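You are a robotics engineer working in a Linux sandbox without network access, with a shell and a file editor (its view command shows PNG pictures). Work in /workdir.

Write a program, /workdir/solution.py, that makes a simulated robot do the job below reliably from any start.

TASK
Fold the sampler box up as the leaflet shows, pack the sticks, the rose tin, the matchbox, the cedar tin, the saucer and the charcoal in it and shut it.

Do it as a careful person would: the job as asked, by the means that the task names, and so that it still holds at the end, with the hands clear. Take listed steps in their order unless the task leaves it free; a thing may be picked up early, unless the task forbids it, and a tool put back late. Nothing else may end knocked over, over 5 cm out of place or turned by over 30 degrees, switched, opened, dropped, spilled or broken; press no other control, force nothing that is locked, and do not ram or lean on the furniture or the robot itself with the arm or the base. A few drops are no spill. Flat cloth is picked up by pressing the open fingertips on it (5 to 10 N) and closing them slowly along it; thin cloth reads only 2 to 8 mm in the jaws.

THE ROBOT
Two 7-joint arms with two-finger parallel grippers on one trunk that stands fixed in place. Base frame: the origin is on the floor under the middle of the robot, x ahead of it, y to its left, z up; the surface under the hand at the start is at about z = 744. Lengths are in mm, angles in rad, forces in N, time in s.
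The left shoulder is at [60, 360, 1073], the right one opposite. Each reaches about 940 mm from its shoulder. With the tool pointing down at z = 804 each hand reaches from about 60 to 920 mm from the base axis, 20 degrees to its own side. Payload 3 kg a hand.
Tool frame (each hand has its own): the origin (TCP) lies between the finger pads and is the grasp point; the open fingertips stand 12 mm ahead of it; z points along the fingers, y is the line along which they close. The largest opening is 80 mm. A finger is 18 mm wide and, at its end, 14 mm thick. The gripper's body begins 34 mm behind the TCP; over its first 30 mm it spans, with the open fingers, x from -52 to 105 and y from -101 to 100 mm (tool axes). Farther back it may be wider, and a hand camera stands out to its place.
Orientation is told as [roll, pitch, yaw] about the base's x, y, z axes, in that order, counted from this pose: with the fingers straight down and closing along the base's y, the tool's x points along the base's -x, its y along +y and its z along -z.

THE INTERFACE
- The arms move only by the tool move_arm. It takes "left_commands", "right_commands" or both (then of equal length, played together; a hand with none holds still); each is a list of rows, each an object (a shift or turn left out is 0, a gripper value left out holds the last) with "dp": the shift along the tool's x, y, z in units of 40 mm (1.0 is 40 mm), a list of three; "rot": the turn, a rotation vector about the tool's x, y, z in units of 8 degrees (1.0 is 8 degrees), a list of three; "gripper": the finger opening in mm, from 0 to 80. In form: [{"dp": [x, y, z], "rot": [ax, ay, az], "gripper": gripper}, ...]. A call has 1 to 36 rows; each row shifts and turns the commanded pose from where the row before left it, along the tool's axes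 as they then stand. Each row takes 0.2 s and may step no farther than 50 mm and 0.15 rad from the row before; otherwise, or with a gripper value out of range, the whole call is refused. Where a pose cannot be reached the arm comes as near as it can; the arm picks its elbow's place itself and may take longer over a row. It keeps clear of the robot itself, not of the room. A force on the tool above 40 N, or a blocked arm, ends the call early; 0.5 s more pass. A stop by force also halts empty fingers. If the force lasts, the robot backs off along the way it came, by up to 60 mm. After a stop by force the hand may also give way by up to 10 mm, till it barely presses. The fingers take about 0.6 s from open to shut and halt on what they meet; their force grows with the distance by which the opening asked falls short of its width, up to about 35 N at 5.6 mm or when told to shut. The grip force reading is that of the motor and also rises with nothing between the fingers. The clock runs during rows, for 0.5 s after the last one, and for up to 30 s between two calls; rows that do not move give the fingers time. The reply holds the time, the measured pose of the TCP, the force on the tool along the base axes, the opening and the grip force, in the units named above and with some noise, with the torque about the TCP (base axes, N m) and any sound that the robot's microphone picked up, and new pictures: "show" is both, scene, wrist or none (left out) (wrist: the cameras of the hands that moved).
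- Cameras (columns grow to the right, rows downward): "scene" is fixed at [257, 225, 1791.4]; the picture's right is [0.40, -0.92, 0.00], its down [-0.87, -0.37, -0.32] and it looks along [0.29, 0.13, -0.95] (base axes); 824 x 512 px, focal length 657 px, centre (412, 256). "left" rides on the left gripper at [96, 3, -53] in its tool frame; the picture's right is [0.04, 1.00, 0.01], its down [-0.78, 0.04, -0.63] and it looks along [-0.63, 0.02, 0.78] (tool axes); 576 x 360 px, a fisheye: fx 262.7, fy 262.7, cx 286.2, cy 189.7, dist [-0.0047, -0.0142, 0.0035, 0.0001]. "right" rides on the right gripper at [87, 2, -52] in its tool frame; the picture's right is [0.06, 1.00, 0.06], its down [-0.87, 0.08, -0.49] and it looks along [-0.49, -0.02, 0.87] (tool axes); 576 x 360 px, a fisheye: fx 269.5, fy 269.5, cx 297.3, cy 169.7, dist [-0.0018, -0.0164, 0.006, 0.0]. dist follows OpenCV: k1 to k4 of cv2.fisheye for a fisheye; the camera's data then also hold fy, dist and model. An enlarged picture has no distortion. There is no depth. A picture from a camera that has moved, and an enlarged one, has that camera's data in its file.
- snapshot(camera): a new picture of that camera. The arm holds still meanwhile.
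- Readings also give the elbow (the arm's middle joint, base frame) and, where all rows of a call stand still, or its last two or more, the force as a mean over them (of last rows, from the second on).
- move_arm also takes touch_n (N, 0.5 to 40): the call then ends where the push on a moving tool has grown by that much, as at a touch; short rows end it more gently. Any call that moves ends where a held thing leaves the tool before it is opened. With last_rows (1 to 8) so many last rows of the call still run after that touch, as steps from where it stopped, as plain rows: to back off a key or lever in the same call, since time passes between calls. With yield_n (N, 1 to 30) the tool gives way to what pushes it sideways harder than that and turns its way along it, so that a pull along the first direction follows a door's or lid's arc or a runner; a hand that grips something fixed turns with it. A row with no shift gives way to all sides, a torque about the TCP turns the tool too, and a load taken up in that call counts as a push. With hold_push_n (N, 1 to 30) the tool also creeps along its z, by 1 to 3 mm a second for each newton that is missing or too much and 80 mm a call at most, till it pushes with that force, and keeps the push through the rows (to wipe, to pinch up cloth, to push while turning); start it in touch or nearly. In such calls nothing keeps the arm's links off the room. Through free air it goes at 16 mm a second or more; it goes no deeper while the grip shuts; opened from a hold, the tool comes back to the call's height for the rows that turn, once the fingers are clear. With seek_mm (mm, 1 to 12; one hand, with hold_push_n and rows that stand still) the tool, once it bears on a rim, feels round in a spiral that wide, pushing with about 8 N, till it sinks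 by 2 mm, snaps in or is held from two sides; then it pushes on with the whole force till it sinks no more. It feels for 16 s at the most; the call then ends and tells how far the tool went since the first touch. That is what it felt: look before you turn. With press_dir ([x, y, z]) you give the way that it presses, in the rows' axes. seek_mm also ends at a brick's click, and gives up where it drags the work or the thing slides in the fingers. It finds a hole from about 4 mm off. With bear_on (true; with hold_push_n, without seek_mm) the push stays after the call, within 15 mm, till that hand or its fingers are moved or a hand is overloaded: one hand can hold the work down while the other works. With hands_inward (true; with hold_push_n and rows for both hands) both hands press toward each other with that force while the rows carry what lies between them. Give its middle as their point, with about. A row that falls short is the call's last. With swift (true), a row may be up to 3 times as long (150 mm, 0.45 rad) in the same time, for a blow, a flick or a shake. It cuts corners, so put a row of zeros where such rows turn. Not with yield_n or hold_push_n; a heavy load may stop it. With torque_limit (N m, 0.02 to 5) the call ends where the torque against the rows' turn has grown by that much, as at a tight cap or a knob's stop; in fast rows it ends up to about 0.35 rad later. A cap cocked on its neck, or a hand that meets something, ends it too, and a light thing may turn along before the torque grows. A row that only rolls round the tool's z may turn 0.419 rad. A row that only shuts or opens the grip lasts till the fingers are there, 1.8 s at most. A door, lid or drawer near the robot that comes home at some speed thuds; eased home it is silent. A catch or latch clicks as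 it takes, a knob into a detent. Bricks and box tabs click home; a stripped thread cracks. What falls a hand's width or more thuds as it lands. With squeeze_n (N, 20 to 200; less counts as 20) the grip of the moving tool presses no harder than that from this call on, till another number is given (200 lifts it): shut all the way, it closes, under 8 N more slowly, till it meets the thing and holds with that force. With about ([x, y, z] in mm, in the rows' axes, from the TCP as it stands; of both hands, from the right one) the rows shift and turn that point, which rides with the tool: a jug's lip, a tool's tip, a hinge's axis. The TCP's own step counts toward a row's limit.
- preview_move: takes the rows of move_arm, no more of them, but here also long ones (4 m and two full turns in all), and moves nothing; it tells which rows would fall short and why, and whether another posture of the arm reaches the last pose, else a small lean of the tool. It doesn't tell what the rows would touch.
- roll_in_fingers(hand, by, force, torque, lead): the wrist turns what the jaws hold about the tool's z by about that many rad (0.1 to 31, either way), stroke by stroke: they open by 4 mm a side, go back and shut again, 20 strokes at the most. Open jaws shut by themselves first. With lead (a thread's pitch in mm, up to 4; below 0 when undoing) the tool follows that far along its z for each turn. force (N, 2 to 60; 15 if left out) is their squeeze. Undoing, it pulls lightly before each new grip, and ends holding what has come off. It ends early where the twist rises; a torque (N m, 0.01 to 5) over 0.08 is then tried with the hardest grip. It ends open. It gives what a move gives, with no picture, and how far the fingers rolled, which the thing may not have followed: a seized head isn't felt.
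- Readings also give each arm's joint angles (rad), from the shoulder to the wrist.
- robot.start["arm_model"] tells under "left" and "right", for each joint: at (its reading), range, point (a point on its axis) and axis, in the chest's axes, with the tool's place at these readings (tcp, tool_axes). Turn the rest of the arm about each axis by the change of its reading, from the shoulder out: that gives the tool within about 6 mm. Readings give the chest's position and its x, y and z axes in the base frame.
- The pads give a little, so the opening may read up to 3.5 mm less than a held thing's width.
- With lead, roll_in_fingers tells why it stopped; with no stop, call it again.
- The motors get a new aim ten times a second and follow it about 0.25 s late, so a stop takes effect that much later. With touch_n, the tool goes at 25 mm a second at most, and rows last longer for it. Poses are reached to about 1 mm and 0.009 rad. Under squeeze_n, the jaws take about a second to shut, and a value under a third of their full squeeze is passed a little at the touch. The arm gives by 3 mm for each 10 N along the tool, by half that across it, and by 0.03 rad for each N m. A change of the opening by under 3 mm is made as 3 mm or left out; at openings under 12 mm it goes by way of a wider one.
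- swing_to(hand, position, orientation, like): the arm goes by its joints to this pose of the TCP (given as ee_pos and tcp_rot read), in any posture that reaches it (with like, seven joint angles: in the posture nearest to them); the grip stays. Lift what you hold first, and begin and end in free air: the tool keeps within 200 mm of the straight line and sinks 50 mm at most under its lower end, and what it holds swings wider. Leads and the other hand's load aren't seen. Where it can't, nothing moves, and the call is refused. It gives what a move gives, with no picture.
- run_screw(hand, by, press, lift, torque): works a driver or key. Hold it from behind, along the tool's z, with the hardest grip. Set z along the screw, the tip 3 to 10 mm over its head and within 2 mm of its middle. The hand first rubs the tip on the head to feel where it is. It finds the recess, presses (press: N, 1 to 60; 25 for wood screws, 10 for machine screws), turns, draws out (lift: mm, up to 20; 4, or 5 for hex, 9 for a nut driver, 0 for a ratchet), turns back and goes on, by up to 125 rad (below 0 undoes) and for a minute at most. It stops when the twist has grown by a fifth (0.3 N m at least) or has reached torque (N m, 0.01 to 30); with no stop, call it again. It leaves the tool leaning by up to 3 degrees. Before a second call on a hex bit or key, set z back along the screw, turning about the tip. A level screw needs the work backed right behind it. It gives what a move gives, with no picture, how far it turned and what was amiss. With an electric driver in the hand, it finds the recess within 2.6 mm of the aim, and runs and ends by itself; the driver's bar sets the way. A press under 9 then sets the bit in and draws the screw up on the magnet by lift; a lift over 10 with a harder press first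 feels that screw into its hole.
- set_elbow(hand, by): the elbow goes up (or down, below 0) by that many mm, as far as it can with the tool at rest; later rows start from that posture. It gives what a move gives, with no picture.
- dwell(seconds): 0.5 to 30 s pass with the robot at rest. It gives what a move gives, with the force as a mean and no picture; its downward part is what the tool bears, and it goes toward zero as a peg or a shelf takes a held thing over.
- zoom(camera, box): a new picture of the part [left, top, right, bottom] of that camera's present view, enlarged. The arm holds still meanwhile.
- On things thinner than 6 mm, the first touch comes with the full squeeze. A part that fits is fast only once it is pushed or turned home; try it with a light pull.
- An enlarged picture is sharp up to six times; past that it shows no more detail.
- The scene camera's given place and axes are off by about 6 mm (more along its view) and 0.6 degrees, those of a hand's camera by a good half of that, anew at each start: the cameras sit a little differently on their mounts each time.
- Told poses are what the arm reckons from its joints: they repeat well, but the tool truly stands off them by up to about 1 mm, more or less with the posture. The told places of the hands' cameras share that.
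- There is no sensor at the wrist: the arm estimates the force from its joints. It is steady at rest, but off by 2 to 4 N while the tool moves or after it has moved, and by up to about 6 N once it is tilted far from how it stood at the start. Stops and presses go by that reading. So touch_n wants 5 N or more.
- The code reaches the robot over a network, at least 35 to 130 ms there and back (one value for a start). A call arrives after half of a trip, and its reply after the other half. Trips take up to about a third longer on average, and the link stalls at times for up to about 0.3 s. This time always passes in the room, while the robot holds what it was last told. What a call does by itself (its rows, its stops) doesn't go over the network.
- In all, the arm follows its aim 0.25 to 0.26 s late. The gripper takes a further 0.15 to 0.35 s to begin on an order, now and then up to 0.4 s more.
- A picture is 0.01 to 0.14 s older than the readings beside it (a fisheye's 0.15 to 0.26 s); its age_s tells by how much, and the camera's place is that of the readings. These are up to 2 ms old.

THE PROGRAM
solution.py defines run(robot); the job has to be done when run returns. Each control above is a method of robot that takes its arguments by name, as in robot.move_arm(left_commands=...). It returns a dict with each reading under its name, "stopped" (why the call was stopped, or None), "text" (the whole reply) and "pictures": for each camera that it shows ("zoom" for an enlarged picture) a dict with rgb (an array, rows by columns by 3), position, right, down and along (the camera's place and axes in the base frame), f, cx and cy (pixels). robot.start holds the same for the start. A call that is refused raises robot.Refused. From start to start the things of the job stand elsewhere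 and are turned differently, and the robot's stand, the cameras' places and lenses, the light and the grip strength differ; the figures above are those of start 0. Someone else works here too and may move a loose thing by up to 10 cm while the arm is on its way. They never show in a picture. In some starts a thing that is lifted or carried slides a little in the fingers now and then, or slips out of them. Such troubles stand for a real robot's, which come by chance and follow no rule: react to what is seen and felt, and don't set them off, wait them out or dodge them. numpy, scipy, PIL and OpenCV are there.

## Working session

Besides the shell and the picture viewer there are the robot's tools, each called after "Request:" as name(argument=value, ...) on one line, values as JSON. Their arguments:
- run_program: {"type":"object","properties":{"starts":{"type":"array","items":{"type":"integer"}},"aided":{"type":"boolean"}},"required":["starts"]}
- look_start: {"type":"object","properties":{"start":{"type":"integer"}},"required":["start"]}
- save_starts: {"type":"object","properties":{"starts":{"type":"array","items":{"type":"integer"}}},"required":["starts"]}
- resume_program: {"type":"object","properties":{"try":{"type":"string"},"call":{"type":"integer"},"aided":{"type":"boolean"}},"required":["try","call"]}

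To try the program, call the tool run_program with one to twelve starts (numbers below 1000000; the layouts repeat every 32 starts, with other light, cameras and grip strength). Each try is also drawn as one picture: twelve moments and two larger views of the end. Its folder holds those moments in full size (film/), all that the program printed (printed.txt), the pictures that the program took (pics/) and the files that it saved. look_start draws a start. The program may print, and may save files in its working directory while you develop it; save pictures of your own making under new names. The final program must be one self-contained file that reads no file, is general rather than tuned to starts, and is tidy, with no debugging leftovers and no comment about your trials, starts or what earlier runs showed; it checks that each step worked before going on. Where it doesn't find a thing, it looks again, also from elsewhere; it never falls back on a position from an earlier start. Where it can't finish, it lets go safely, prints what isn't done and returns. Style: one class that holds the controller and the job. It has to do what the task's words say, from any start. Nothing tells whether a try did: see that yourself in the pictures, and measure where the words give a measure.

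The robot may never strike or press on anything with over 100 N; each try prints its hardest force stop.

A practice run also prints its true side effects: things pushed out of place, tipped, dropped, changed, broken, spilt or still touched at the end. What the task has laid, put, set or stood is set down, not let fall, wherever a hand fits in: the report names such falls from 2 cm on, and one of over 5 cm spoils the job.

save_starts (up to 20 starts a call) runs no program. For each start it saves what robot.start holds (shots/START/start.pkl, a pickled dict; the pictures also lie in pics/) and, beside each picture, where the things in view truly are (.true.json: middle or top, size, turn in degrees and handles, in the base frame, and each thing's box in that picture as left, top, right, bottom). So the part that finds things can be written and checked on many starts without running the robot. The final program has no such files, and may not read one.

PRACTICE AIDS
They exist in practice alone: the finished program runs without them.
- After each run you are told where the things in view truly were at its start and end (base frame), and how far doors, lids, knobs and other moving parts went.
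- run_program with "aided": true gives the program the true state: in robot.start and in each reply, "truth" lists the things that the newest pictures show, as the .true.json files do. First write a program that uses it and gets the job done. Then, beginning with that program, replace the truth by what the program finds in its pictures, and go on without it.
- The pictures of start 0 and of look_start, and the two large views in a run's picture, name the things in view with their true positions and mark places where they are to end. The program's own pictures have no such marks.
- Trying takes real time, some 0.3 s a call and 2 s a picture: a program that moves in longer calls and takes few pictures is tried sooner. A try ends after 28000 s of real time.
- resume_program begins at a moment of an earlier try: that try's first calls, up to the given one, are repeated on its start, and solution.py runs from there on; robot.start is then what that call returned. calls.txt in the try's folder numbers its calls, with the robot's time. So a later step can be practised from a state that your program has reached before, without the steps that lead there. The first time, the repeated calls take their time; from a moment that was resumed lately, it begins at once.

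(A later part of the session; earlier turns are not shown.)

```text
pack the rose tin: the rose tin is not between the fingers

start 502: the program ran to its end; ended at 885 s after 541 calls; force stops 0; side effects: none; picture: runs/123_start502/film.png
truly, at the start (base frame, mm): sampler box middle [486.0, 349.0, 745.0], turned 44.0 degrees; sticks middle [644.0, 44.0, 753.0], turned 113.0 degrees; sampler box inside top [485.0, 350.0, 746.0], turned 44.0 degrees; rose tin middle [891.0, 226.0, 754.0], turned 49.0 degrees; matchbox middle [795.0, 66.0, 751.0], turned -48.0 degrees; cedar tin middle [567.0, -2.0, 754.0], turned -19.0 degrees; saucer middle [777.0, 210.0, 751.0], turned 104.0 degrees; charcoal middle [686.0, 164.0, 753.0], turned 143.0 degrees; sampler box back wall middle [408.0, 429.0, 745.0], turned to -0.0 degrees (shut 90.0, open 0.0); sampler box right back ear middle [489.0, 506.0, 745.0], turned to 0.0 degrees (shut 90.0, open 0.0); sampler box right side middle [566.0, 426.0, 745.0], turned to 0.0 degrees (shut 90.0, open 0.0); sampler box left back ear middle [329.0, 351.0, 745.0], turned to 0.0 degrees (shut 90.0, open 0.0); sampler box left side middle [406.0, 272.0, 745.0], turned to 0.0 degrees (shut 90.0, open 0.0); sampler box lid middle [335.0, 505.0, 745.0], turned to 0.0 degrees (shut 90.0, open 0.0); sampler box front wall middle [563.0, 269.0, 745.0], turned to -0.0 degrees (shut 90.0, open 0.0); sampler box right lid wing middle [405.0, 578.0, 745.0], turned to 0.0 degrees (shut 90.0, open 0.0)
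truly, at the end (base frame, mm): box leaflet middle [712.0, 518.0, 876.0], turned -58.0 degrees; sampler box back wall middle [546.0, 320.0, 769.0], turned to 87.6 degrees (shut 90.0, open 0.0); sampler box left back ear middle [498.0, 286.0, 769.0], turned to 89.6 degrees (shut 90.0, open 0.0); sampler box lid middle [589.0, 251.0, 790.0], turned to 94.7 degrees (shut 90.0, open 0.0); sampler box left lid wing middle [521.0, 207.0, 771.0], turned to 93.7 degrees (shut 90.0, open 0.0); sampler box left front ear middle [587.0, 144.0, 769.0], turned to 89.6 degrees (shut 90.0, open 0.0); sampler box left side middle [518.0, 200.0, 769.0], turned to 89.6 degrees (shut 90.0, open 0.0); sampler box right side middle [666.0, 291.0, 769.0], turned to 89.6 degrees (shut 90.0, open 0.0)
truly, parts that move: sampler box back wall turns from 90 (shut) to 0 (open) degrees: -0 at the start, -2.4 to 90.5 on the way, 87.6 at the end; sampler box right back ear turns from 90 (shut) to 0 (open) degrees: 0 at the start, 0 to 90.8 on the way, 89.6 at the end; sampler box right side turns from 90 (shut) to 0 (open) degrees: 0 at the start, 0 to 133.7 on the way, 89.6 at the end; sampler box left back ear turns from 90 (shut) to 0 (open) degrees: 0 at the start, 0 to 90.9 on the way, 89.6 at the end; sampler box left side turns from 90 (shut) to 0 (open) degrees: 0 at the start, 0 to 131.3 on the way, 89.6 at the end; sampler box lid turns from 90 (shut) to 0 (open) degrees: 0 at the start, -1.6 to 94.7 on the way, 94.7 at the end; sampler box front wall turns from 90 (shut) to 0 (open) degrees: -0 at the start, -0 to 90.7 on the way, 89.4 at the end; sampler box right lid wing turns from 90 (shut) to 0 (open) degrees: 0 at the start, 0 to 172 on the way, 94.4 at the end
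pack the saucer: the saucer is not between the fingers

start 485: the program ran to its end; ended at 753 s after 514 calls; force stops 0; side effects: none; picture: runs/123_start485/film.png
truly, at the start (base frame, mm): sampler box middle [628.0, -4.0, 745.0], turned 7.0 degrees; sticks middle [615.0, -410.0, 753.0], turned 106.0 degrees; sampler box inside top [628.0, -2.0, 746.0], turned 7.0 degrees; rose tin middle [890.0, -255.0, 754.0], turned 114.0 degrees; matchbox middle [860.0, -369.0, 751.0], turned 131.0 degrees; cedar tin middle [698.0, -233.0, 754.0], turned 121.0 degrees; saucer middle [589.0, -306.0, 752.0], turned 10.0 degrees; charcoal middle [679.0, -399.0, 753.0], turned -5.0 degrees; sampler box back wall middle [615.0, 107.0, 745.0], turned to -0.0 degrees (shut 90.0, open 0.0); sampler box lid middle [602.0, 212.0, 745.0], turned to 0.0 degrees (shut 90.0, open 0.0); sampler box left back ear middle [505.0, 93.0, 745.0], turned to 0.0 degrees (shut 90.0, open 0.0); sampler box right back ear middle [725.0, 119.0, 745.0], turned to 0.0 degrees (shut 90.0, open 0.0); sampler box left lid wing middle [502.0, 203.0, 745.0], turned to 0.0 degrees (shut 90.0, open 0.0); sampler box right lid wing middle [702.0, 227.0, 745.0], turned to 0.0 degrees (shut 90.0, open 0.0); sampler box left side middle [518.0, -17.0, 745.0], turned to 0.0 degrees (shut 90.0, open 0.0); sampler box right side middle [739.0, 9.0, 745.0], turned to 0.0 degrees (shut 90.0, open 0.0)
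truly, at the end (base frame, mm): sampler box middle [572.0, -31.0, 745.0], turned 7.0 degrees; sampler box inside top [571.0, -29.0, 746.0], turned 7.0 degrees; green leaf bowl middle [482.0, 532.0, 758.0], turned -103.0 degrees; yellow leaf bowl middle [575.0, 544.0, 758.0], turned -68.0 degrees; sampler box left front ear middle [525.0, -121.0, 770.0], turned to 89.6 degrees (shut 90.0, open 0.0); sampler box wall top middle [582.0, -114.0, 794.0], turned to 85.5 degrees (shut 90.0, open 0.0); sampler box front wall middle [582.0, -117.0, 770.0], turned to 89.4 degrees (shut 90.0, open 0.0); sampler box inner wall middle [582.0, -110.0, 770.0], turned to 93.7 degrees (shut 90.0, open 0.0); sampler box lid flap middle [581.0, -105.0, 767.0], turned to 85.0 degrees (shut 90.0, open 0.0); sampler box left side middle [486.0, -42.0, 770.0], turned to 89.6 degrees (shut 90.0, open 0.0); sampler box left lid wing middle [491.0, -36.0, 771.0], turned to 93.3 degrees (shut 90.0, open 0.0); blue pond dish middle [588.0, 717.0, 758.0], turned -83.0 degrees; pink leaf bowl middle [659.0, 556.0, 758.0], turned -118.0 degrees; sampler box lid middle [571.0, -24.0, 791.0], turned to 94.7 degrees (shut 90.0, open 0.0); sampler box left back ear middle [502.0, 45.0, 770.0], turned to 89.6 degrees (shut 90.0, open 0.0); sampler box right side middle [658.0, -20.0, 770.0], turned to 89.6 degrees (shut 90.0, open 0.0)
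truly, parts that move: sampler box back wall turns from 90 (shut) to 0 (open) degrees: -0 at the start, -2.5 to 90.5 on the way, 87.6 at the end; sampler box lid turns from 90 (shut) to 0 (open) degrees: 0 at the start, 0 to 94.7 on the way, 94.7 at the end; sampler box left back ear turns from 90 (shut) to 0 (open) degrees: 0 at the start, 0 to 90.8 on the way, 89.6 at the end; sampler box right back ear turns from 90 (shut) to 0 (open) degrees: 0 at the start, -1.1 to 90.1 on the way, 89.6 at the end; sampler box left lid wing turns from 90 (shut) to 0 (open) degrees: 0 at the start, 0 to 172 on the way, 93.3 at the end; sampler box right lid wing turns from 90 (shut) to 0 (open) degrees: 0 at the start, 0 to 172 on the way, 93.3 at the end; sampler box left side turns from 90 (shut) to 0 (open) degrees: 0 at the start, 0 to 132.4 on the way, 89.6 at the end; sampler box right side turns from 90 (shut) to 0 (open) degrees: 0 at the start, 0 to 135.1 on the way, 89.6 at the end

start 487: the program ran to its end; ended at 764 s after 522 calls; force stops 0; side effects: none; picture: runs/123_start487/film.png
truly, at the start (base frame, mm): sampler box middle [612.0, 166.0, 746.0], turned 9.0 degrees; sticks middle [548.0, -98.0, 754.0], turned 85.0 degrees; sampler box inside top [612.0, 168.0, 747.0], turned 9.0 degrees; rose tin middle [783.0, -182.0, 755.0], turned 83.0 degrees; matchbox middle [911.0, -209.0, 752.0], turned 67.0 degrees; cedar tin middle [681.0, -279.0, 755.0], turned -88.0 degrees; saucer middle [640.0, -82.0, 753.0], turned -61.0 degrees; charcoal middle [711.0, -87.0, 754.0], turned 95.0 degrees; sampler box left side middle [503.0, 148.0, 746.0], turned to 0.0 degrees (shut 90.0, open 0.0); sampler box front wall middle [630.0,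 56.0, 746.0], turned to -0.0 degrees (shut 90.0, open 0.0); sampler box left front ear middle [521.0, 37.0, 746.0], turned to -0.0 degrees (shut 90.0, open 0.0); sampler box wall top middle [634.0, 29.0, 746.0], turned to -0.0 degrees (shut 90.0, open 0.0); sampler box back wall middle [595.0, 276.0, 746.0], turned to -0.0 degrees (shut 90.0, open 0.0); sampler box inner wall middle [639.0, 2.0, 746.0], turned to 0.0 degrees (shut 90.0, open 0.0); sampler box left back ear middle [485.0, 258.0, 746.0], turned to 0.0 degrees (shut 90.0, open 0.0); sampler box right side middle [722.0, 184.0, 746.0], turned to 0.0 degrees (shut 90.0, open 0.0)
truly, at the end (base frame, mm): yellow leaf bowl middle [579.0, 690.0, 759.0], turned -33.0 degrees; sampler box left front ear middle [564.0, 10.0, 771.0], turned to 89.6 degrees (shut 90.0, open 0.0); pink leaf bowl middle [652.0, 735.0, 759.0], turned -153.0 degrees; sampler box wall top middle [620.0, 19.0, 795.0], turned to 88.3 degrees (shut 90.0, open 0.0); sampler box front wall middle [621.0, 16.0, 770.0], turned to 89.4 degrees (shut 90.0, open 0.0); sampler box inner wall middle [620.0, 23.0, 771.0], turned to 90.9 degrees (shut 90.0, open 0.0); sampler box left side middle [522.0, 88.0, 770.0], turned to 89.6 degrees (shut 90.0, open 0.0); sampler box left lid wing middle [527.0, 94.0, 772.0], turned to 92.2 degrees (shut 90.0, open 0.0)
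truly, parts that move: sampler box left side turns from 90 (shut) to 0 (open) degrees: 0 at the start, 0 to 133.9 on the way, 89.6 at the end; sampler box front wall turns from 90 (shut) to 0 (open) degrees: -0 at the start, -0 to 90.6 on the way, 89.4 at the end; sampler box left front ear turns from 90 (shut) to 0 (open) degrees: -0 at the start, -0 to 107.6 on the way, 89.6 at the end; sampler box wall top turns from 90 (shut) to 0 (open) degrees: -0 at the start, -0 to 99 on the way, 88.3 at the end; sampler box back wall turns from 90 (shut) to 0 (open) degrees: -0 at the start, -2.5 to 90.5 on the way, 87.6 at the end; sampler box inner wall turns from 90 (shut) to 0 (open) degrees: 0 at the start, 0 to 109 on the way, 90.9 at the end; sampler box left back ear turns from 90 (shut) to 0 (open) degrees: 0 at the start, 0 to 91.6 on the way, 89.6 at the end; sampler box right side turns from 90 (shut) to 0 (open) degrees: 0 at the start, 0 to 134.1 on the way, 89.6 at the end

start 488: the program ran to its end; ended at 703 s after 479 calls; force stops 0; side effects: none; picture: runs/123_start488/film.png
truly, at the start (base frame, mm): sampler box middle [533.0, 7.0, 740.0], turned 16.0 degrees; sticks middle [522.0, -416.0, 748.0], turned 84.0 degrees; sampler box inside top [533.0, 9.0, 741.0], turned 16.0 degrees; rose tin middle [646.0, -214.0, 749.0], turned -161.0 degrees; matchbox middle [627.0, -309.0, 746.0], turned -39.0 degrees; cedar tin middle [568.0, -229.0, 749.0], turned -52.0 degrees; saucer middle [816.0, -260.0, 747.0], turned -5.0 degrees; charcoal middle [829.0, -384.0, 748.0], turned 150.0 degrees; sampler box left side middle [427.0, -24.0, 740.0], turned to 0.0 degrees (shut 90.0, open 0.0); sampler box back wall middle [503.0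, 114.0, 740.0], turned to -0.0 degrees (shut 90.0, open 0.0); sampler box left back ear middle [396.0, 83.0, 740.0], turned to 0.0 degrees (shut 90.0, open 0.0); sampler box front wall middle [564.0, -100.0, 740.0], turned to -0.0 degrees (shut 90.0, open 0.0); sampler box left front ear middle [458.0, -132.0, 740.0], turned to -0.0 degrees (shut 90.0, open 0.0); sampler box right side middle [640.0, 38.0, 740.0], turned to 0.0 degrees (shut 90.0, open 0.0); sampler box wall top middle [572.0, -127.0, 740.0], turned to -0.0 degrees (shut 90.0, open 0.0); sampler box right back ear middle [609.0, 144.0, 740.0], turned to 0.0 degrees (shut 90.0, open 0.0)
truly, at the end (base frame, mm): sampler box inside top [509.0, -21.0, 741.0], turned 3.0 degrees; sampler box wall top middle [513.0, -106.0, 789.0], turned to 88.8 degrees (shut 90.0, open 0.0); sampler box left front ear middle [456.0, -109.0, 765.0], turned to 89.6 degrees (shut 90.0, open 0.0); sampler box front wall middle [513.0, -109.0, 765.0], turned to 89.4 degrees (shut 90.0, open 0.0); sampler box inner wall middle [513.0, -102.0, 765.0], turned to 90.4 degrees (shut 90.0, open 0.0); sampler box left side middle [423.0, -27.0, 765.0], turned to 89.6 degrees (shut 90.0, open 0.0); sampler box lid middle [509.0, -16.0, 786.0], turned to 94.7 degrees (shut 90.0, open 0.0); sampler box left lid wing middle [428.0, -22.0, 767.0], turned to 93.4 degrees (shut 90.0, open 0.0); sampler box right side middle [596.0, -19.0, 765.0], turned to 89.6 degrees (shut 90.0, open 0.0); sampler box left back ear middle [446.0, 58.0, 765.0], turned to 89.5 degrees (shut 90.0, open 0.0); sampler box back wall middle [505.0, 65.0, 765.0], turned to 87.6 degrees (shut 90.0, open 0.0)
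truly, parts that move: sampler box left side turns from 90 (shut) to 0 (open) degrees: 0 at the start, 0 to 132.5 on the way, 89.6 at the end; sampler box back wall turns from 90 (shut) to 0 (open) degrees: -0 at the start, -2.5 to 90.5 on the way, 87.6 at the end; sampler box left back ear turns from 90 (shut) to 0 (open) degrees: 0 at the start, 0 to 90.1 on the way, 89.5 at the end; sampler box front wall turns from 90 (shut) to 0 (open) degrees: -0 at the start, -0 to 90.9 on the way, 89.4 at the end; sampler box left front ear turns from 90 (shut) to 0 (open) degrees: -0 at the start, -0 to 109.3 on the way, 89.6 at the end; sampler box right side turns from 90 (shut) to 0 (open) degrees: 0 at the start, 0 to 133.3 on the way, 89.6 at the end; sampler box wall top turns from 90 (shut) to 0 (open) degrees: -0 at the start, -0.1 to 98.8 on the way, 88.8 at the end; sampler box right back ear turns from 90 (shut) to 0 (open) degrees: 0 at the start, 0 to 90.7 on the way, 89.5 at the end

start 490: the program ran to its end; ended at 732 s after 471 calls; force stops 0; side effects: none; picture: runs/123_start490/film.png
truly, at the start (base frame, mm): sampler box middle [425.0, -36.0, 748.0], turned -13.0 degrees; sticks middle [447.0, -447.0, 757.0], turned 104.0 degrees; sampler box inside top [425.0, -34.0, 750.0], turned -13.0 degrees; rose tin middle [657.0, -383.0, 758.0], turned 39.0 degrees; matchbox middle [346.0, -336.0, 755.0], turned -49.0 degrees; cedar tin middle [628.0, -469.0, 758.0], turned -142.0 degrees; saucer middle [306.0, -425.0, 755.0], turned 62.0 degrees; charcoal middle [548.0, -386.0, 757.0], turned 23.0 degrees; sampler box right side middle [533.0, -61.0, 748.0], turned to 0.0 degrees (shut 90.0, open 0.0); sampler box right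 back ear middle [558.0, 47.0, 748.0], turned to 0.0 degrees (shut 90.0, open 0.0); sampler box back wall middle [450.0, 72.0, 748.0], turned to -0.0 degrees (shut 90.0, open 0.0); sampler box right front ear middle [508.0, -170.0, 748.0], turned to -0.0 degrees (shut 90.0, open 0.0); sampler box front wall middle [400.0, -144.0, 748.0], turned to -0.0 degrees (shut 90.0, open 0.0); box leaflet middle [725.0, -95.0, 880.0], turned -100.0 degrees; sampler box wall top middle [394.0, -172.0, 748.0], turned to -0.0 degrees (shut 90.0, open 0.0); sampler box left side middle [316.0, -11.0, 748.0], turned to -0.0 degrees (shut 90.0, open 0.0)
truly, at the end (base frame, mm): sampler box middle [470.0, -108.0, 748.0], turned -10.0 degrees; sampler box inside top [470.0, -106.0, 750.0], turned -10.0 degrees; sampler box wall top middle [455.0, -190.0, 798.0], turned to 89.7 degrees (shut 90.0, open 0.0); sampler box front wall middle [455.0, -193.0, 773.0], turned to 89.4 degrees (shut 90.0, open 0.0); sampler box inner wall middle [456.0, -186.0, 773.0], turned to 89.5 degrees (shut 90.0, open 0.0); sampler box lid flap middle [457.0, -182.0, 771.0], turned to 85.0 degrees (shut 90.0, open 0.0); sampler box left front ear middle [399.0, -180.0, 773.0], turned to 89.6 degrees (shut 90.0, open 0.0); sampler box lid middle [471.0, -101.0, 794.0], turned to 94.7 degrees (shut 90.0, open 0.0); sampler box right side middle [555.0, -123.0, 773.0], turned to 89.6 degrees (shut 90.0, open 0.0); sampler box left lid wing middle [391.0, -89.0, 775.0], turned to 93.7 degrees (shut 90.0, open 0.0); sampler box left side middle [385.0, -93.0, 773.0], turned to 89.6 degrees (shut 90.0, open 0.0); yellow leaf bowl middle [565.0, 449.0, 762.0], turned -85.0 degrees; blue pond dish middle [629.0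, 611.0, 761.0], turned -100.0 degrees; sampler box back wall middle [485.0, -22.0, 773.0], turned to 87.6 degrees (shut 90.0, open 0.0); sampler box left back ear middle [426.0, -15.0, 773.0], turned to 89.5 degrees (shut 90.0, open 0.0); pink leaf bowl middle [650.0, 435.0, 762.0], turned -135.0 degrees
truly, parts that move: sampler box right side turns from 90 (shut) to 0 (open) degrees: 0 at the start, 0 to 134.7 on the way, 89.6 at the end; sampler box right back ear turns from 90 (shut) to 0 (open) degrees: 0 at the start, -0.6 to 90.1 on the way, 89.4 at the end; sampler box back wall turns from 90 (shut) to 0 (open) degrees: -0 at the start, -2.7 to 90.5 on the way, 87.6 at the end; sampler box right front ear turns from 90 (shut) to 0 (open) degrees: -0 at the start, -0.6 to 104 on the way, 89.6 at the end; sampler box front wall turns from 90 (shut) to 0 (open) degrees: -0 at the start, -0 to 91.1 on the way, 89.4 at the end; sampler box wall top turns from 90 (shut) to 0 (open) degrees: -0 at the start, -0 to 98.7 on the way, 89.7 at the end; sampler box left side turns from 90 (shut) to 0 (open) degrees: -0 at the start, -0 to 134.1 on the way, 89.6 at the end; sampler box lid turns from 90 (shut) to 0 (open) degrees: 0 at the start, 0 to 94.7 on the way, 94.7 at the end

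start 496: the program ran to its end; ended at 708 s after 477 calls; force stops 0; side effects: none; picture: runs/123_start496/film.png
truly, at the start (base frame, mm): sampler box middle [550.0, 19.0, 736.0], turned 18.0 degrees; sticks middle [651.0, -241.0, 744.0], turned -9.0 degrees; sampler box inside top [549.0, 21.0, 737.0], turned 18.0 degrees; rose tin middle [763.0, -351.0, 745.0], turned -114.0 degrees; matchbox middle [916.0, -223.0, 742.0], turned -116.0 degrees; cedar tin middle [535.0, -398.0, 745.0], turned 110.0 degrees; saucer middle [754.0, -222.0, 743.0], turned -50.0 degrees; charcoal middle [675.0, -169.0, 744.0], turned 3.0 degrees; box leaflet middle [824.0, 120.0, 867.0], turned -80.0 degrees; sampler box right back ear middle [622.0, 158.0, 736.0], turned to 0.0 degrees (shut 90.0, open 0.0); sampler box right side middle [656.0, 53.0, 736.0], turned to 0.0 degrees (shut 90.0, open 0.0); sampler box back wall middle [516.0, 125.0, 736.0], turned to -0.0 degrees (shut 90.0, open 0.0); sampler box right lid wing middle [578.0, 260.0, 736.0], turned to 0.0 degrees (shut 90.0, open 0.0); sampler box right front ear middle [690.0, -54.0, 736.0], turned to -0.0 degrees (shut 90.0, open 0.0); sampler box lid middle [483.0, 226.0, 736.0], turned to 0.0 degrees (shut 90.0, open 0.0); sampler box front wall middle [584.0, -87.0, 736.0], turned to -0.0 degrees (shut 90.0, open 0.0)
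truly, at the end (base frame, mm): green leaf bowl middle [402.0, 566.0, 749.0], turned -100.0 degrees; yellow leaf bowl middle [494.0, 581.0, 749.0], turned -65.0 degrees; pink leaf bowl middle [578.0, 596.0, 749.0], turned -115.0 degrees; sampler box left front ear middle [521.0, -73.0, 761.0], turned to 89.6 degrees (shut 90.0, open 0.0); sampler box wall top middle [577.0, -63.0, 785.0], turned to 88.5 degrees (shut 90.0, open 0.0); sampler box front wall middle [578.0, -66.0, 761.0], turned to 89.4 degrees (shut 90.0, open 0.0); sampler box inner wall middle [577.0, -59.0, 761.0], turned to 90.7 degrees (shut 90.0, open 0.0); sampler box left side middle [478.0, 4.0, 761.0], turned to 89.6 degrees (shut 90.0, open 0.0); sampler box left lid wing middle [483.0, 10.0, 762.0], turned to 93.8 degrees (shut 90.0, open 0.0); sampler box lid middle [562.0, 26.0, 782.0], turned to 94.7 degrees (shut 90.0, open 0.0); burner leaflet middle [708.0, 790.0, 867.0], turned -80.0 degrees; sampler box right side middle [648.0, 34.0, 761.0], turned to 89.6 degrees (shut 90.0, open 0.0); sampler box left back ear middle [490.0, 91.0, 761.0], turned to 89.5 degrees (shut 90.0, open 0.0)
truly, parts that move: sampler box right back ear turns from 90 (shut) to 0 (open) degrees: 0 at the start, 0 to 90.1 on the way, 89.6 at the end; sampler box right side turns from 90 (shut) to 0 (open) degrees: 0 at the start, 0 to 131.4 on the way, 89.6 at the end; sampler box back wall turns from 90 (shut) to 0 (open) degrees: -0 at the start, -2.5 to 90.5 on the way, 87.6 at the end; sampler box right lid wing turns from 90 (shut) to 0 (open) degrees: 0 at the start, 0 to 172 on the way, 91.1 at the end; sampler box right front ear turns from 90 (shut) to 0 (open) degrees: -0 at the start, -0 to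 95.4 on the way, 89.6 at the end; sampler box lid turns from 90 (shut) to 0 (open) degrees: 0 at the start, 0 to 94.7 on the way, 94.7 at the end; sampler box front wall turns from 90 (shut) to 0 (open) degrees: -0 at the start, -0.1 to 90.8 on the way, 89.4 at the end; sampler box left lid wing turns from 90 (shut) to 0 (open) degrees: 0 at the start, 0 to 172 on the way, 93.8 at the end

start 500: the program ran to its end; ended at 725 s after 497 calls; force stops 0; side effects: none; picture: runs/123_start500/film.png
truly, at the start (base frame, mm): sampler box middle [561.0, 38.0, 750.0], turned 13.0 degrees; sticks middle [488.0, -334.0, 759.0], turned 45.0 degrees; sampler box inside top [560.0, 40.0, 752.0], turned 13.0 degrees; rose tin middle [698.0, -386.0, 760.0], turned 48.0 degrees; matchbox middle [612.0, -183.0, 757.0], turned -61.0 degrees; cedar tin middle [486.0, -198.0, 760.0], turned 101.0 degrees; saucer middle [694.0, -277.0, 757.0], turned -126.0 degrees; charcoal middle [592.0, -389.0, 759.0], turned -135.0 degrees; box leaflet middle [812.0, 88.0, 882.0], turned -87.0 degrees; sampler box right side middle [669.0, 64.0, 750.0], turned to 0.0 degrees (shut 90.0, open 0.0); sampler box right front ear middle [695.0, -46.0, 750.0], turned to -0.0 degrees (shut 90.0, open 0.0); sampler box front wall middle [587.0, -70.0, 750.0], turned to -0.0 degrees (shut 90.0, open 0.0); sampler box wall top middle [593.0, -97.0, 750.0], turned to -0.0 degrees (shut 90.0, open 0.0); sampler box inner wall middle [600.0, -124.0, 750.0], turned to 0.0 degrees (shut 90.0, open 0.0); sampler box right back ear middle [643.0, 172.0, 750.0], turned to 0.0 degrees (shut 90.0, open 0.0); sampler box back wall middle [535.0, 146.0, 750.0], turned to -0.0 degrees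 (shut 90.0, open 0.0)
truly, at the end (base frame, mm): sampler box wall top middle [520.0, -66.0, 800.0], turned to 88.1 degrees (shut 90.0, open 0.0); sampler box left front ear middle [463.0, -69.0, 775.0], turned to 89.6 degrees (shut 90.0, open 0.0); sampler box front wall middle [520.0, -70.0, 775.0], turned to 89.4 degrees (shut 90.0, open 0.0); sampler box inner wall middle [520.0, -63.0, 776.0], turned to 91.0 degrees (shut 90.0, open 0.0); pink leaf bowl middle [624.0, 590.0, 764.0], turned -122.0 degrees; sampler box lid flap middle [520.0, -58.0, 773.0], turned to 85.0 degrees (shut 90.0, open 0.0); sampler box left side middle [430.0, 13.0, 775.0], turned to 89.6 degrees (shut 90.0, open 0.0); sampler box left lid wing middle [435.0, 18.0, 777.0], turned to 93.3 degrees (shut 90.0, open 0.0); sampler box lid middle [516.0, 24.0, 796.0], turned to 94.7 degrees (shut 90.0, open 0.0); sampler box right side middle [603.0, 21.0, 775.0], turned to 89.6 degrees (shut 90.0, open 0.0); sampler box left back ear middle [453.0, 98.0, 775.0], turned to 89.5 degrees (shut 90.0, open 0.0)
truly, parts that move: sampler box right side turns from 90 (shut) to 0 (open) degrees: 0 at the start, 0 to 134.6 on the way, 89.6 at the end; sampler box right front ear turns from 90 (shut) to 0 (open) degrees: -0 at the start, -0.4 to 99 on the way, 89.6 at the end; sampler box front wall turns from 90 (shut) to 0 (open) degrees: -0 at the start, -0 to 90.9 on the way, 89.4 at the end; sampler box wall top turns from 90 (shut) to 0 (open) degrees: -0 at the start, -0 to 98.9 on the way, 88.1 at the end; sampler box inner wall turns from 90 (shut) to 0 (open) degrees: 0 at the start, 0 to 107.4 on the way, 91 at the end; sampler box right back ear turns from 90 (shut) to 0 (open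) degrees: 0 at the start, -0.4 to 90.8 on the way, 89.5 at the end; sampler box back wall turns from 90 (shut) to 0 (open) degrees: -0 at the start, -2.5 to 90.5 on the way, 87.6 at the end; sampler box left lid wing turns from 90 (shut) to 0 (open) degrees: 0 at the start, 0 to 172 on the way, 93.3 at the end

start 504: the program ran to its end; ended at 827 s after 523 calls; force stops 0; side effects: none; picture: runs/123_start504/film.png
truly, at the start (base frame, mm): sampler box middle [533.0, 57.0, 742.0], turned 30.0 degrees; sticks middle [519.0, -271.0, 750.0], turned 28.0 degrees; sampler box inside top [532.0, 58.0, 743.0], turned 30.0 degrees; rose tin middle [482.0, -356.0, 751.0], turned -56.0 degrees; matchbox middle [565.0, -185.0, 748.0], turned -151.0 degrees; cedar tin middle [731.0, -276.0, 751.0], turned 18.0 degrees; saucer middle [487.0, -199.0, 749.0], turned -17.0 degrees; charcoal middle [686.0, -193.0, 750.0], turned -47.0 degrees; box leaflet middle [801.0, 88.0, 873.0], turned -85.0 degrees; sampler box right side middle [629.0, 112.0, 742.0], turned to 0.0 degrees (shut 90.0, open 0.0); sampler box right back ear middle [574.0, 208.0, 742.0], turned to 0.0 degrees (shut 90.0, open 0.0); sampler box right front ear middle [685.0, 14.0, 742.0], turned to -0.0 degrees (shut 90.0, open 0.0); sampler box back wall middle [477.0, 153.0, 742.0], turned to -0.0 degrees (shut 90.0, open 0.0); sampler box front wall middle [588.0, -40.0, 742.0], turned to -0.0 degrees (shut 90.0, open 0.0); sampler box right lid wing middle [511.0, 298.0, 742.0], turned to 0.0 degrees (shut 90.0, open 0.0); sampler box wall top middle [602.0, -64.0, 742.0], turned to -0.0 degrees (shut 90.0, open 0.0)
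truly, at the end (base frame, mm): green leaf bowl middle [390.0, 539.0, 755.0], turned -165.0 degrees; yellow leaf bowl middle [481.0, 557.0, 755.0], turned -98.0 degrees; sampler box left front ear middle [505.0, -72.0, 767.0], turned to 89.6 degrees (shut 90.0, open 0.0); sampler box wall top middle [562.0, -68.0, 791.0], turned to 88.2 degrees (shut 90.0, open 0.0); sampler box front wall middle [562.0, -72.0, 766.0], turned to 89.4 degrees (shut 90.0, open 0.0); sampler box inner wall middle [562.0, -65.0, 767.0], turned to 91.0 degrees (shut 90.0, open 0.0); sampler box lid flap middle [562.0, -60.0, 764.0], turned to 85.0 degrees (shut 90.0, open 0.0); blue pond dish middle [535.0, 749.0, 755.0], turned -85.0 degrees; sampler box left side middle [470.0, 9.0, 766.0], turned to 89.6 degrees (shut 90.0, open 0.0); sampler box left lid wing middle [476.0, 14.0, 768.0], turned to 92.9 degrees (shut 90.0, open 0.0); sampler box lid middle [556.0, 22.0, 787.0], turned to 94.7 degrees (shut 90.0, open 0.0); sampler box right side middle [643.0, 21.0, 766.0], turned to 89.6 degrees (shut 90.0, open 0.0); burner leaflet middle [745.0, 766.0, 873.0], turned -85.0 degrees; sampler box left back ear middle [492.0, 94.0, 766.0], turned to 89.5 degrees (shut 90.0, open 0.0)
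truly, parts that move: sampler box right side turns from 90 (shut) to 0 (open) degrees: 0 at the start, 0 to 134.5 on the way, 89.6 at the end; sampler box right back ear turns from 90 (shut) to 0 (open) degrees: 0 at the start, -0.3 to 90.3 on the way, 89.5 at the end; sampler box right front ear turns from 90 (shut) to 0 (open) degrees: -0 at the start, -0.3 to 92.6 on the way, 89.6 at the end; sampler box back wall turns from 90 (shut) to 0 (open) degrees: -0 at the start, -2.5 to 90.5 on the way, 87.6 at the end; sampler box front wall turns from 90 (shut) to 0 (open) degrees: -0 at the start, -0 to 90.7 on the way, 89.4 at the end; sampler box right lid wing turns from 90 (shut) to 0 (open) degrees: 0 at the start, 0 to 172 on the way, 94 at the end; sampler box wall top turns from 90 (shut) to 0 (open) degrees: -0 at the start, -0 to 98.8 on the way, 88.2 at the end; sampler box lid turns from 90 (shut) to 0 (open) degrees: -0 at the start, -0 to 94.7 on the way, 94.7 at the end
pack the sticks: the sticks is not between the fingers

start 505: the program ran to its end; ended at 679 s after 448 calls; force stops 0; side effects: none; picture: runs/123_start505/film.png
truly, at the start (base frame, mm): sampler box middle [427.0, 85.0, 744.0], turned -4.0 degrees; sticks middle [395.0, -396.0, 753.0], turned -52.0 degrees; sampler box inside top [427.0, 87.0, 746.0], turned -4.0 degrees; rose tin middle [507.0, -231.0, 754.0], turned -131.0 degrees; matchbox middle [369.0, -198.0, 751.0], turned 54.0 degrees; cedar tin middle [593.0, -339.0, 754.0], turned 13.0 degrees; saucer middle [656.0, -237.0, 751.0], turned -167.0 degrees; charcoal middle [506.0, -361.0, 753.0], turned 125.0 degrees; box leaflet middle [707.0, 61.0, 876.0], turned -88.0 degrees; sampler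 box right front ear middle [529.0, -35.0, 744.0], turned to -0.0 degrees (shut 90.0, open 0.0); sampler box right side middle [538.0, 77.0, 744.0], turned to 0.0 degrees (shut 90.0, open 0.0); sampler box right back ear middle [546.0, 187.0, 744.0], turned to 0.0 degrees (shut 90.0, open 0.0); sampler box front wall middle [418.0, -26.0, 744.0], turned to -0.0 degrees (shut 90.0, open 0.0); sampler box wall top middle [416.0, -54.0, 744.0], turned to -0.0 degrees (shut 90.0, open 0.0); sampler box inner wall middle [414.0, -81.0, 744.0], turned to 0.0 degrees (shut 90.0, open 0.0); sampler box back wall middle [435.0, 196.0, 744.0], turned to -0.0 degrees (shut 90.0, open 0.0)
truly, at the end (base frame, mm): sampler box inside top [486.0, 4.0, 746.0], turned 2.0 degrees; green leaf bowl middle [352.0, 562.0, 758.0], turned -108.0 degrees; yellow leaf bowl middle [434.0, 609.0, 758.0], turned -18.0 degrees; pink leaf bowl middle [513.0, 513.0, 758.0], turned -166.0 degrees; sampler box wall top middle [489.0, -81.0, 794.0], turned to 89.0 degrees (shut 90.0, open 0.0); sampler box left front ear middle [431.0, -83.0, 769.0], turned to 89.6 degrees (shut 90.0, open 0.0); sampler box front wall middle [489.0, -84.0, 769.0], turned to 89.4 degrees (shut 90.0, open 0.0); sampler box inner wall middle [489.0, -77.0, 769.0], turned to 90.2 degrees (shut 90.0, open 0.0); blue pond dish middle [476.0, 735.0, 757.0], turned -88.0 degrees; sampler box lid middle [486.0, 10.0, 790.0], turned to 94.7 degrees (shut 90.0, open 0.0); sampler box left side middle [399.0, 0.0, 769.0], turned to 89.6 degrees (shut 90.0, open 0.0); sampler box left lid wing middle [405.0, 5.0, 771.0], turned to 93.7 degrees (shut 90.0, open 0.0); burner leaflet middle [687.0, 741.0, 876.0], turned -88.0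 degrees; sampler box right side middle [573.0, 5.0, 769.0], turned to 89.6 degrees (shut 90.0, open 0.0); sampler box left back ear middle [424.0, 84.0, 769.0], turned to 89.5 degrees (shut 90.0, open 0.0); sampler box back wall middle [483.0, 90.0, 769.0], turned to 87.6 degrees (shut 90.0, open 0.0)
truly, parts that move: sampler box right front ear turns from 90 (shut) to 0 (open) degrees: -0 at the start, -0.1 to 91.1 on the way, 89.6 at the end; sampler box right side turns from 90 (shut) to 0 (open) degrees: 0 at the start, 0 to 133.7 on the way, 89.6 at the end; sampler box right back ear turns from 90 (shut) to 0 (open) degrees: 0 at the start, 0 to 90 on the way, 89.5 at the end; sampler box front wall turns from 90 (shut) to 0 (open) degrees: -0 at the start, -0 to 90.6 on the way, 89.4 at the end; sampler box wall top turns from 90 (shut) to 0 (open) degrees: -0 at the start, -0 to 98.8 on the way, 89 at the end; sampler box inner wall turns from 90 (shut) to 0 (open) degrees: 0 at the start, 0 to 108.8 on the way, 90.2 at the end; sampler box back wall turns from 90 (shut) to 0 (open) degrees: -0 at the start, -2.4 to 90.5 on the way, 87.6 at the end; sampler box lid turns from 90 (shut) to 0 (open) degrees: 0 at the start, 0 to 94.7 on the way, 94.7 at the end
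```

```bash
cd /workdir; wc -l solution.py; md5sum solution.py; ls runs | tail -14; diff -rq src /tmp/src_123; cp solution.py /tmp/solution_123.py; dev/build final; md5sum solution.py; python3 -m py_compile solution.py && echo compiled; grep -n -i -E "truth|pickle|open\(|imwrite|\.save\(|debug|TODO|start [0-9]|layout" solution.py | head; grep -n -E "^(class|def|import|from) " solution.py; ls runs/123_start493
```

```text
2208 solution.py
46c6a9cbfecf197ced0df8ea8d02606d  solution.py
122_start442
122_start448
123_start480
123_start483
123_start485
123_start487
123_start488
123_start490
123_start493
123_start496
123_start500
123_start502
123_start504
123_start505
46c6a9cbfecf197ced0df8ea8d02606d  solution.py
compiled
1093:        if np.linalg.norm(self.in_open(lifted)[0] - self.aim[hand][0]) > 5:
1094:            self.withdraw(hand, lifted, self.in_open(lifted))
1131:        return [self.in_open(above), above, *poses]
1133:    def in_open(self, pose):
1752:        self.travel('right', self.within_reach('right', self.in_open((point, rz(self.edge[1] + yaw) @ DOWN))))
7:import math
8:from contextlib import suppress
9:from functools import partial
10:from itertools import islice, product
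12:import cv2
13:import numpy as np
14:from scipy.optimize import minimize
15:from scipy.spatial.transform import Rotation
32:def vec(*values):
36:def cos(degrees):
40:def sin(degrees):
44:def turn(axis, degrees):
54:def rx(degrees):
58:def ry(degrees):
62:def rz(degrees):
66:def rotvec(matrix):
70:def rotation(vector):
74:def bearing(way):
78:def wrap(degrees, period=360):
82:def best_of(*entries):
86:def prism(outline, bottom, top):
97:def block(x0, x1, y0, y1, z0, z1):
101:def placed(planes, position, axes):
106:def least_gap(points, solids):
111:def cast(origin, rays, solids):
130:def both_sides(half):
134:def cut_pattern():
173:def panel_frames(box):
185:def edge_samples(spacing=5.0):
202:def edges_at(box, chosen=slice(None)):
211:def on_lid(wall, lid, along, out):
217:def flat_box(x, y, z, yaw):
225:def camera_axes(camera):
229:def fisheye(camera, angle):
234:def project(camera, points):
245:def rays(camera, pixels):
256:def sample(image, pixels):
262:def log_colour(rgb, blur=0.7):
266:def find_blank(camera, height):
291:def corrected(camera, error):
298:def tint_of(colour):
303:def ramp(value, low, high):
307:def on_level(camera, pixels, height):
313:def box_solids(box):
318:def pixel_grid(camera, spacing):
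327:def palette_of(camera, box, blockers, palette):
339:def materials(rgb, palette):
351:def hinge_trials(hinges):
357:def place_trials(hinges):
365:def area_samples(cameras):
378:def agreement(samples, box):
387:def search_box(samples, box, trials, inertia):
405:def expected_edges(camera, box, blockers):
433:def seek_edges(view, pixels, normals, kinds, reach):
453:def fit_box(views, box, slack, errors, camera_slack=None, reaches=(14, 9, 6, 4, 2.5, 2)):
496:def find_table_edge(cameras, box):
522:def arm_of(start, hand):
532:def forward(arm, joints):
546:def solve(arm, joints, pose, rounds):
557:def between(a, b, share):
561:def backed(pose, distance, grip=None):
566:def raised(pose, height, grip=None):
570:def steps_between(a, b, stride, twist):
575:def balls(arm, joints, also=None):
589:def clearance(ours, theirs):
595:def off_wall(arm, parts, count=None):
600:def wound(arm, joints):
605:def comfort(arm, joints, other):
617:def good_postures(arm, now, poses, other=None):
644:def spare_reach(arm, pose):
650:def lattice(xs, ys, zs):
654:def finger_points(pose, opening):
666:def hand_solids(pose, opening):
700:def is_round(thing):
704:def squared(thing, twist):
711:def outline_of(thing, margin=0):
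718:def rim_of(thing):
725:def thing_solid(thing, margin=0):
729:def gap_to(thing, points):
737:def colour_maps(camera, table_height, solids):
753:def seen_at(camera, image, points):
761:def find_thing(camera, name, middle, span, allowed):
789:def shape_of(name):
806:def match_thing(camera, name, middles, axes, probe):
823:def fit_thing(cameras, thing, shift=(9, 9, 0), twist=(0, 0, 6), count=200):
843:def refit_thing(cameras, thing):
849:def standing(name, middle, axes):
865:def grain(rgb):
873:def slide_of(camera, thing, jaw_axis, rgb):
892:def find_leaflet(cameras, edge):
917:class Setback(Exception):
921:class Shortfall(Setback):
925:class BoxJob:
2207:def run(robot):
calls.txt
film
film.png
pics
printed.txt
solution.py
```

```bash
cd /workdir; for d in runs/123_start*; do echo "== $d"; cut -c1-160 $d/printed.txt | tail -8; done
```

```text
== runs/123_start480
clear space: something slipped out of the fingers
raise the near side: stopped in row 7 (left hand): the force on the tool passed its limit at 40 N (the readings are from after the stop); the commanded pose is 
== runs/123_start483
pack the rose tin: the rose tin is not between the fingers
== runs/123_start485
== runs/123_start487
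== runs/123_start488
== runs/123_start490
== runs/123_start493
fold the front wall: the front wall stands at -1 degrees
pack the matchbox: the matchbox is not between the fingers
pack the matchbox: no hand can bring the matchbox into the box
pack the matchbox: no hand can bring the matchbox into the box
pack the matchbox: no hand can bring the matchbox into the box
pack the matchbox: no hand can bring the matchbox into the box
Not done: pack the matchbox, pack the cedar tin, pack the saucer, pack the charcoal, shut the lid.
== runs/123_start496
== runs/123_start500
== runs/123_start502
pack the saucer: the saucer is not between the fingers
== runs/123_start504
pack the sticks: the sticks is not between the fingers
== runs/123_start505
```

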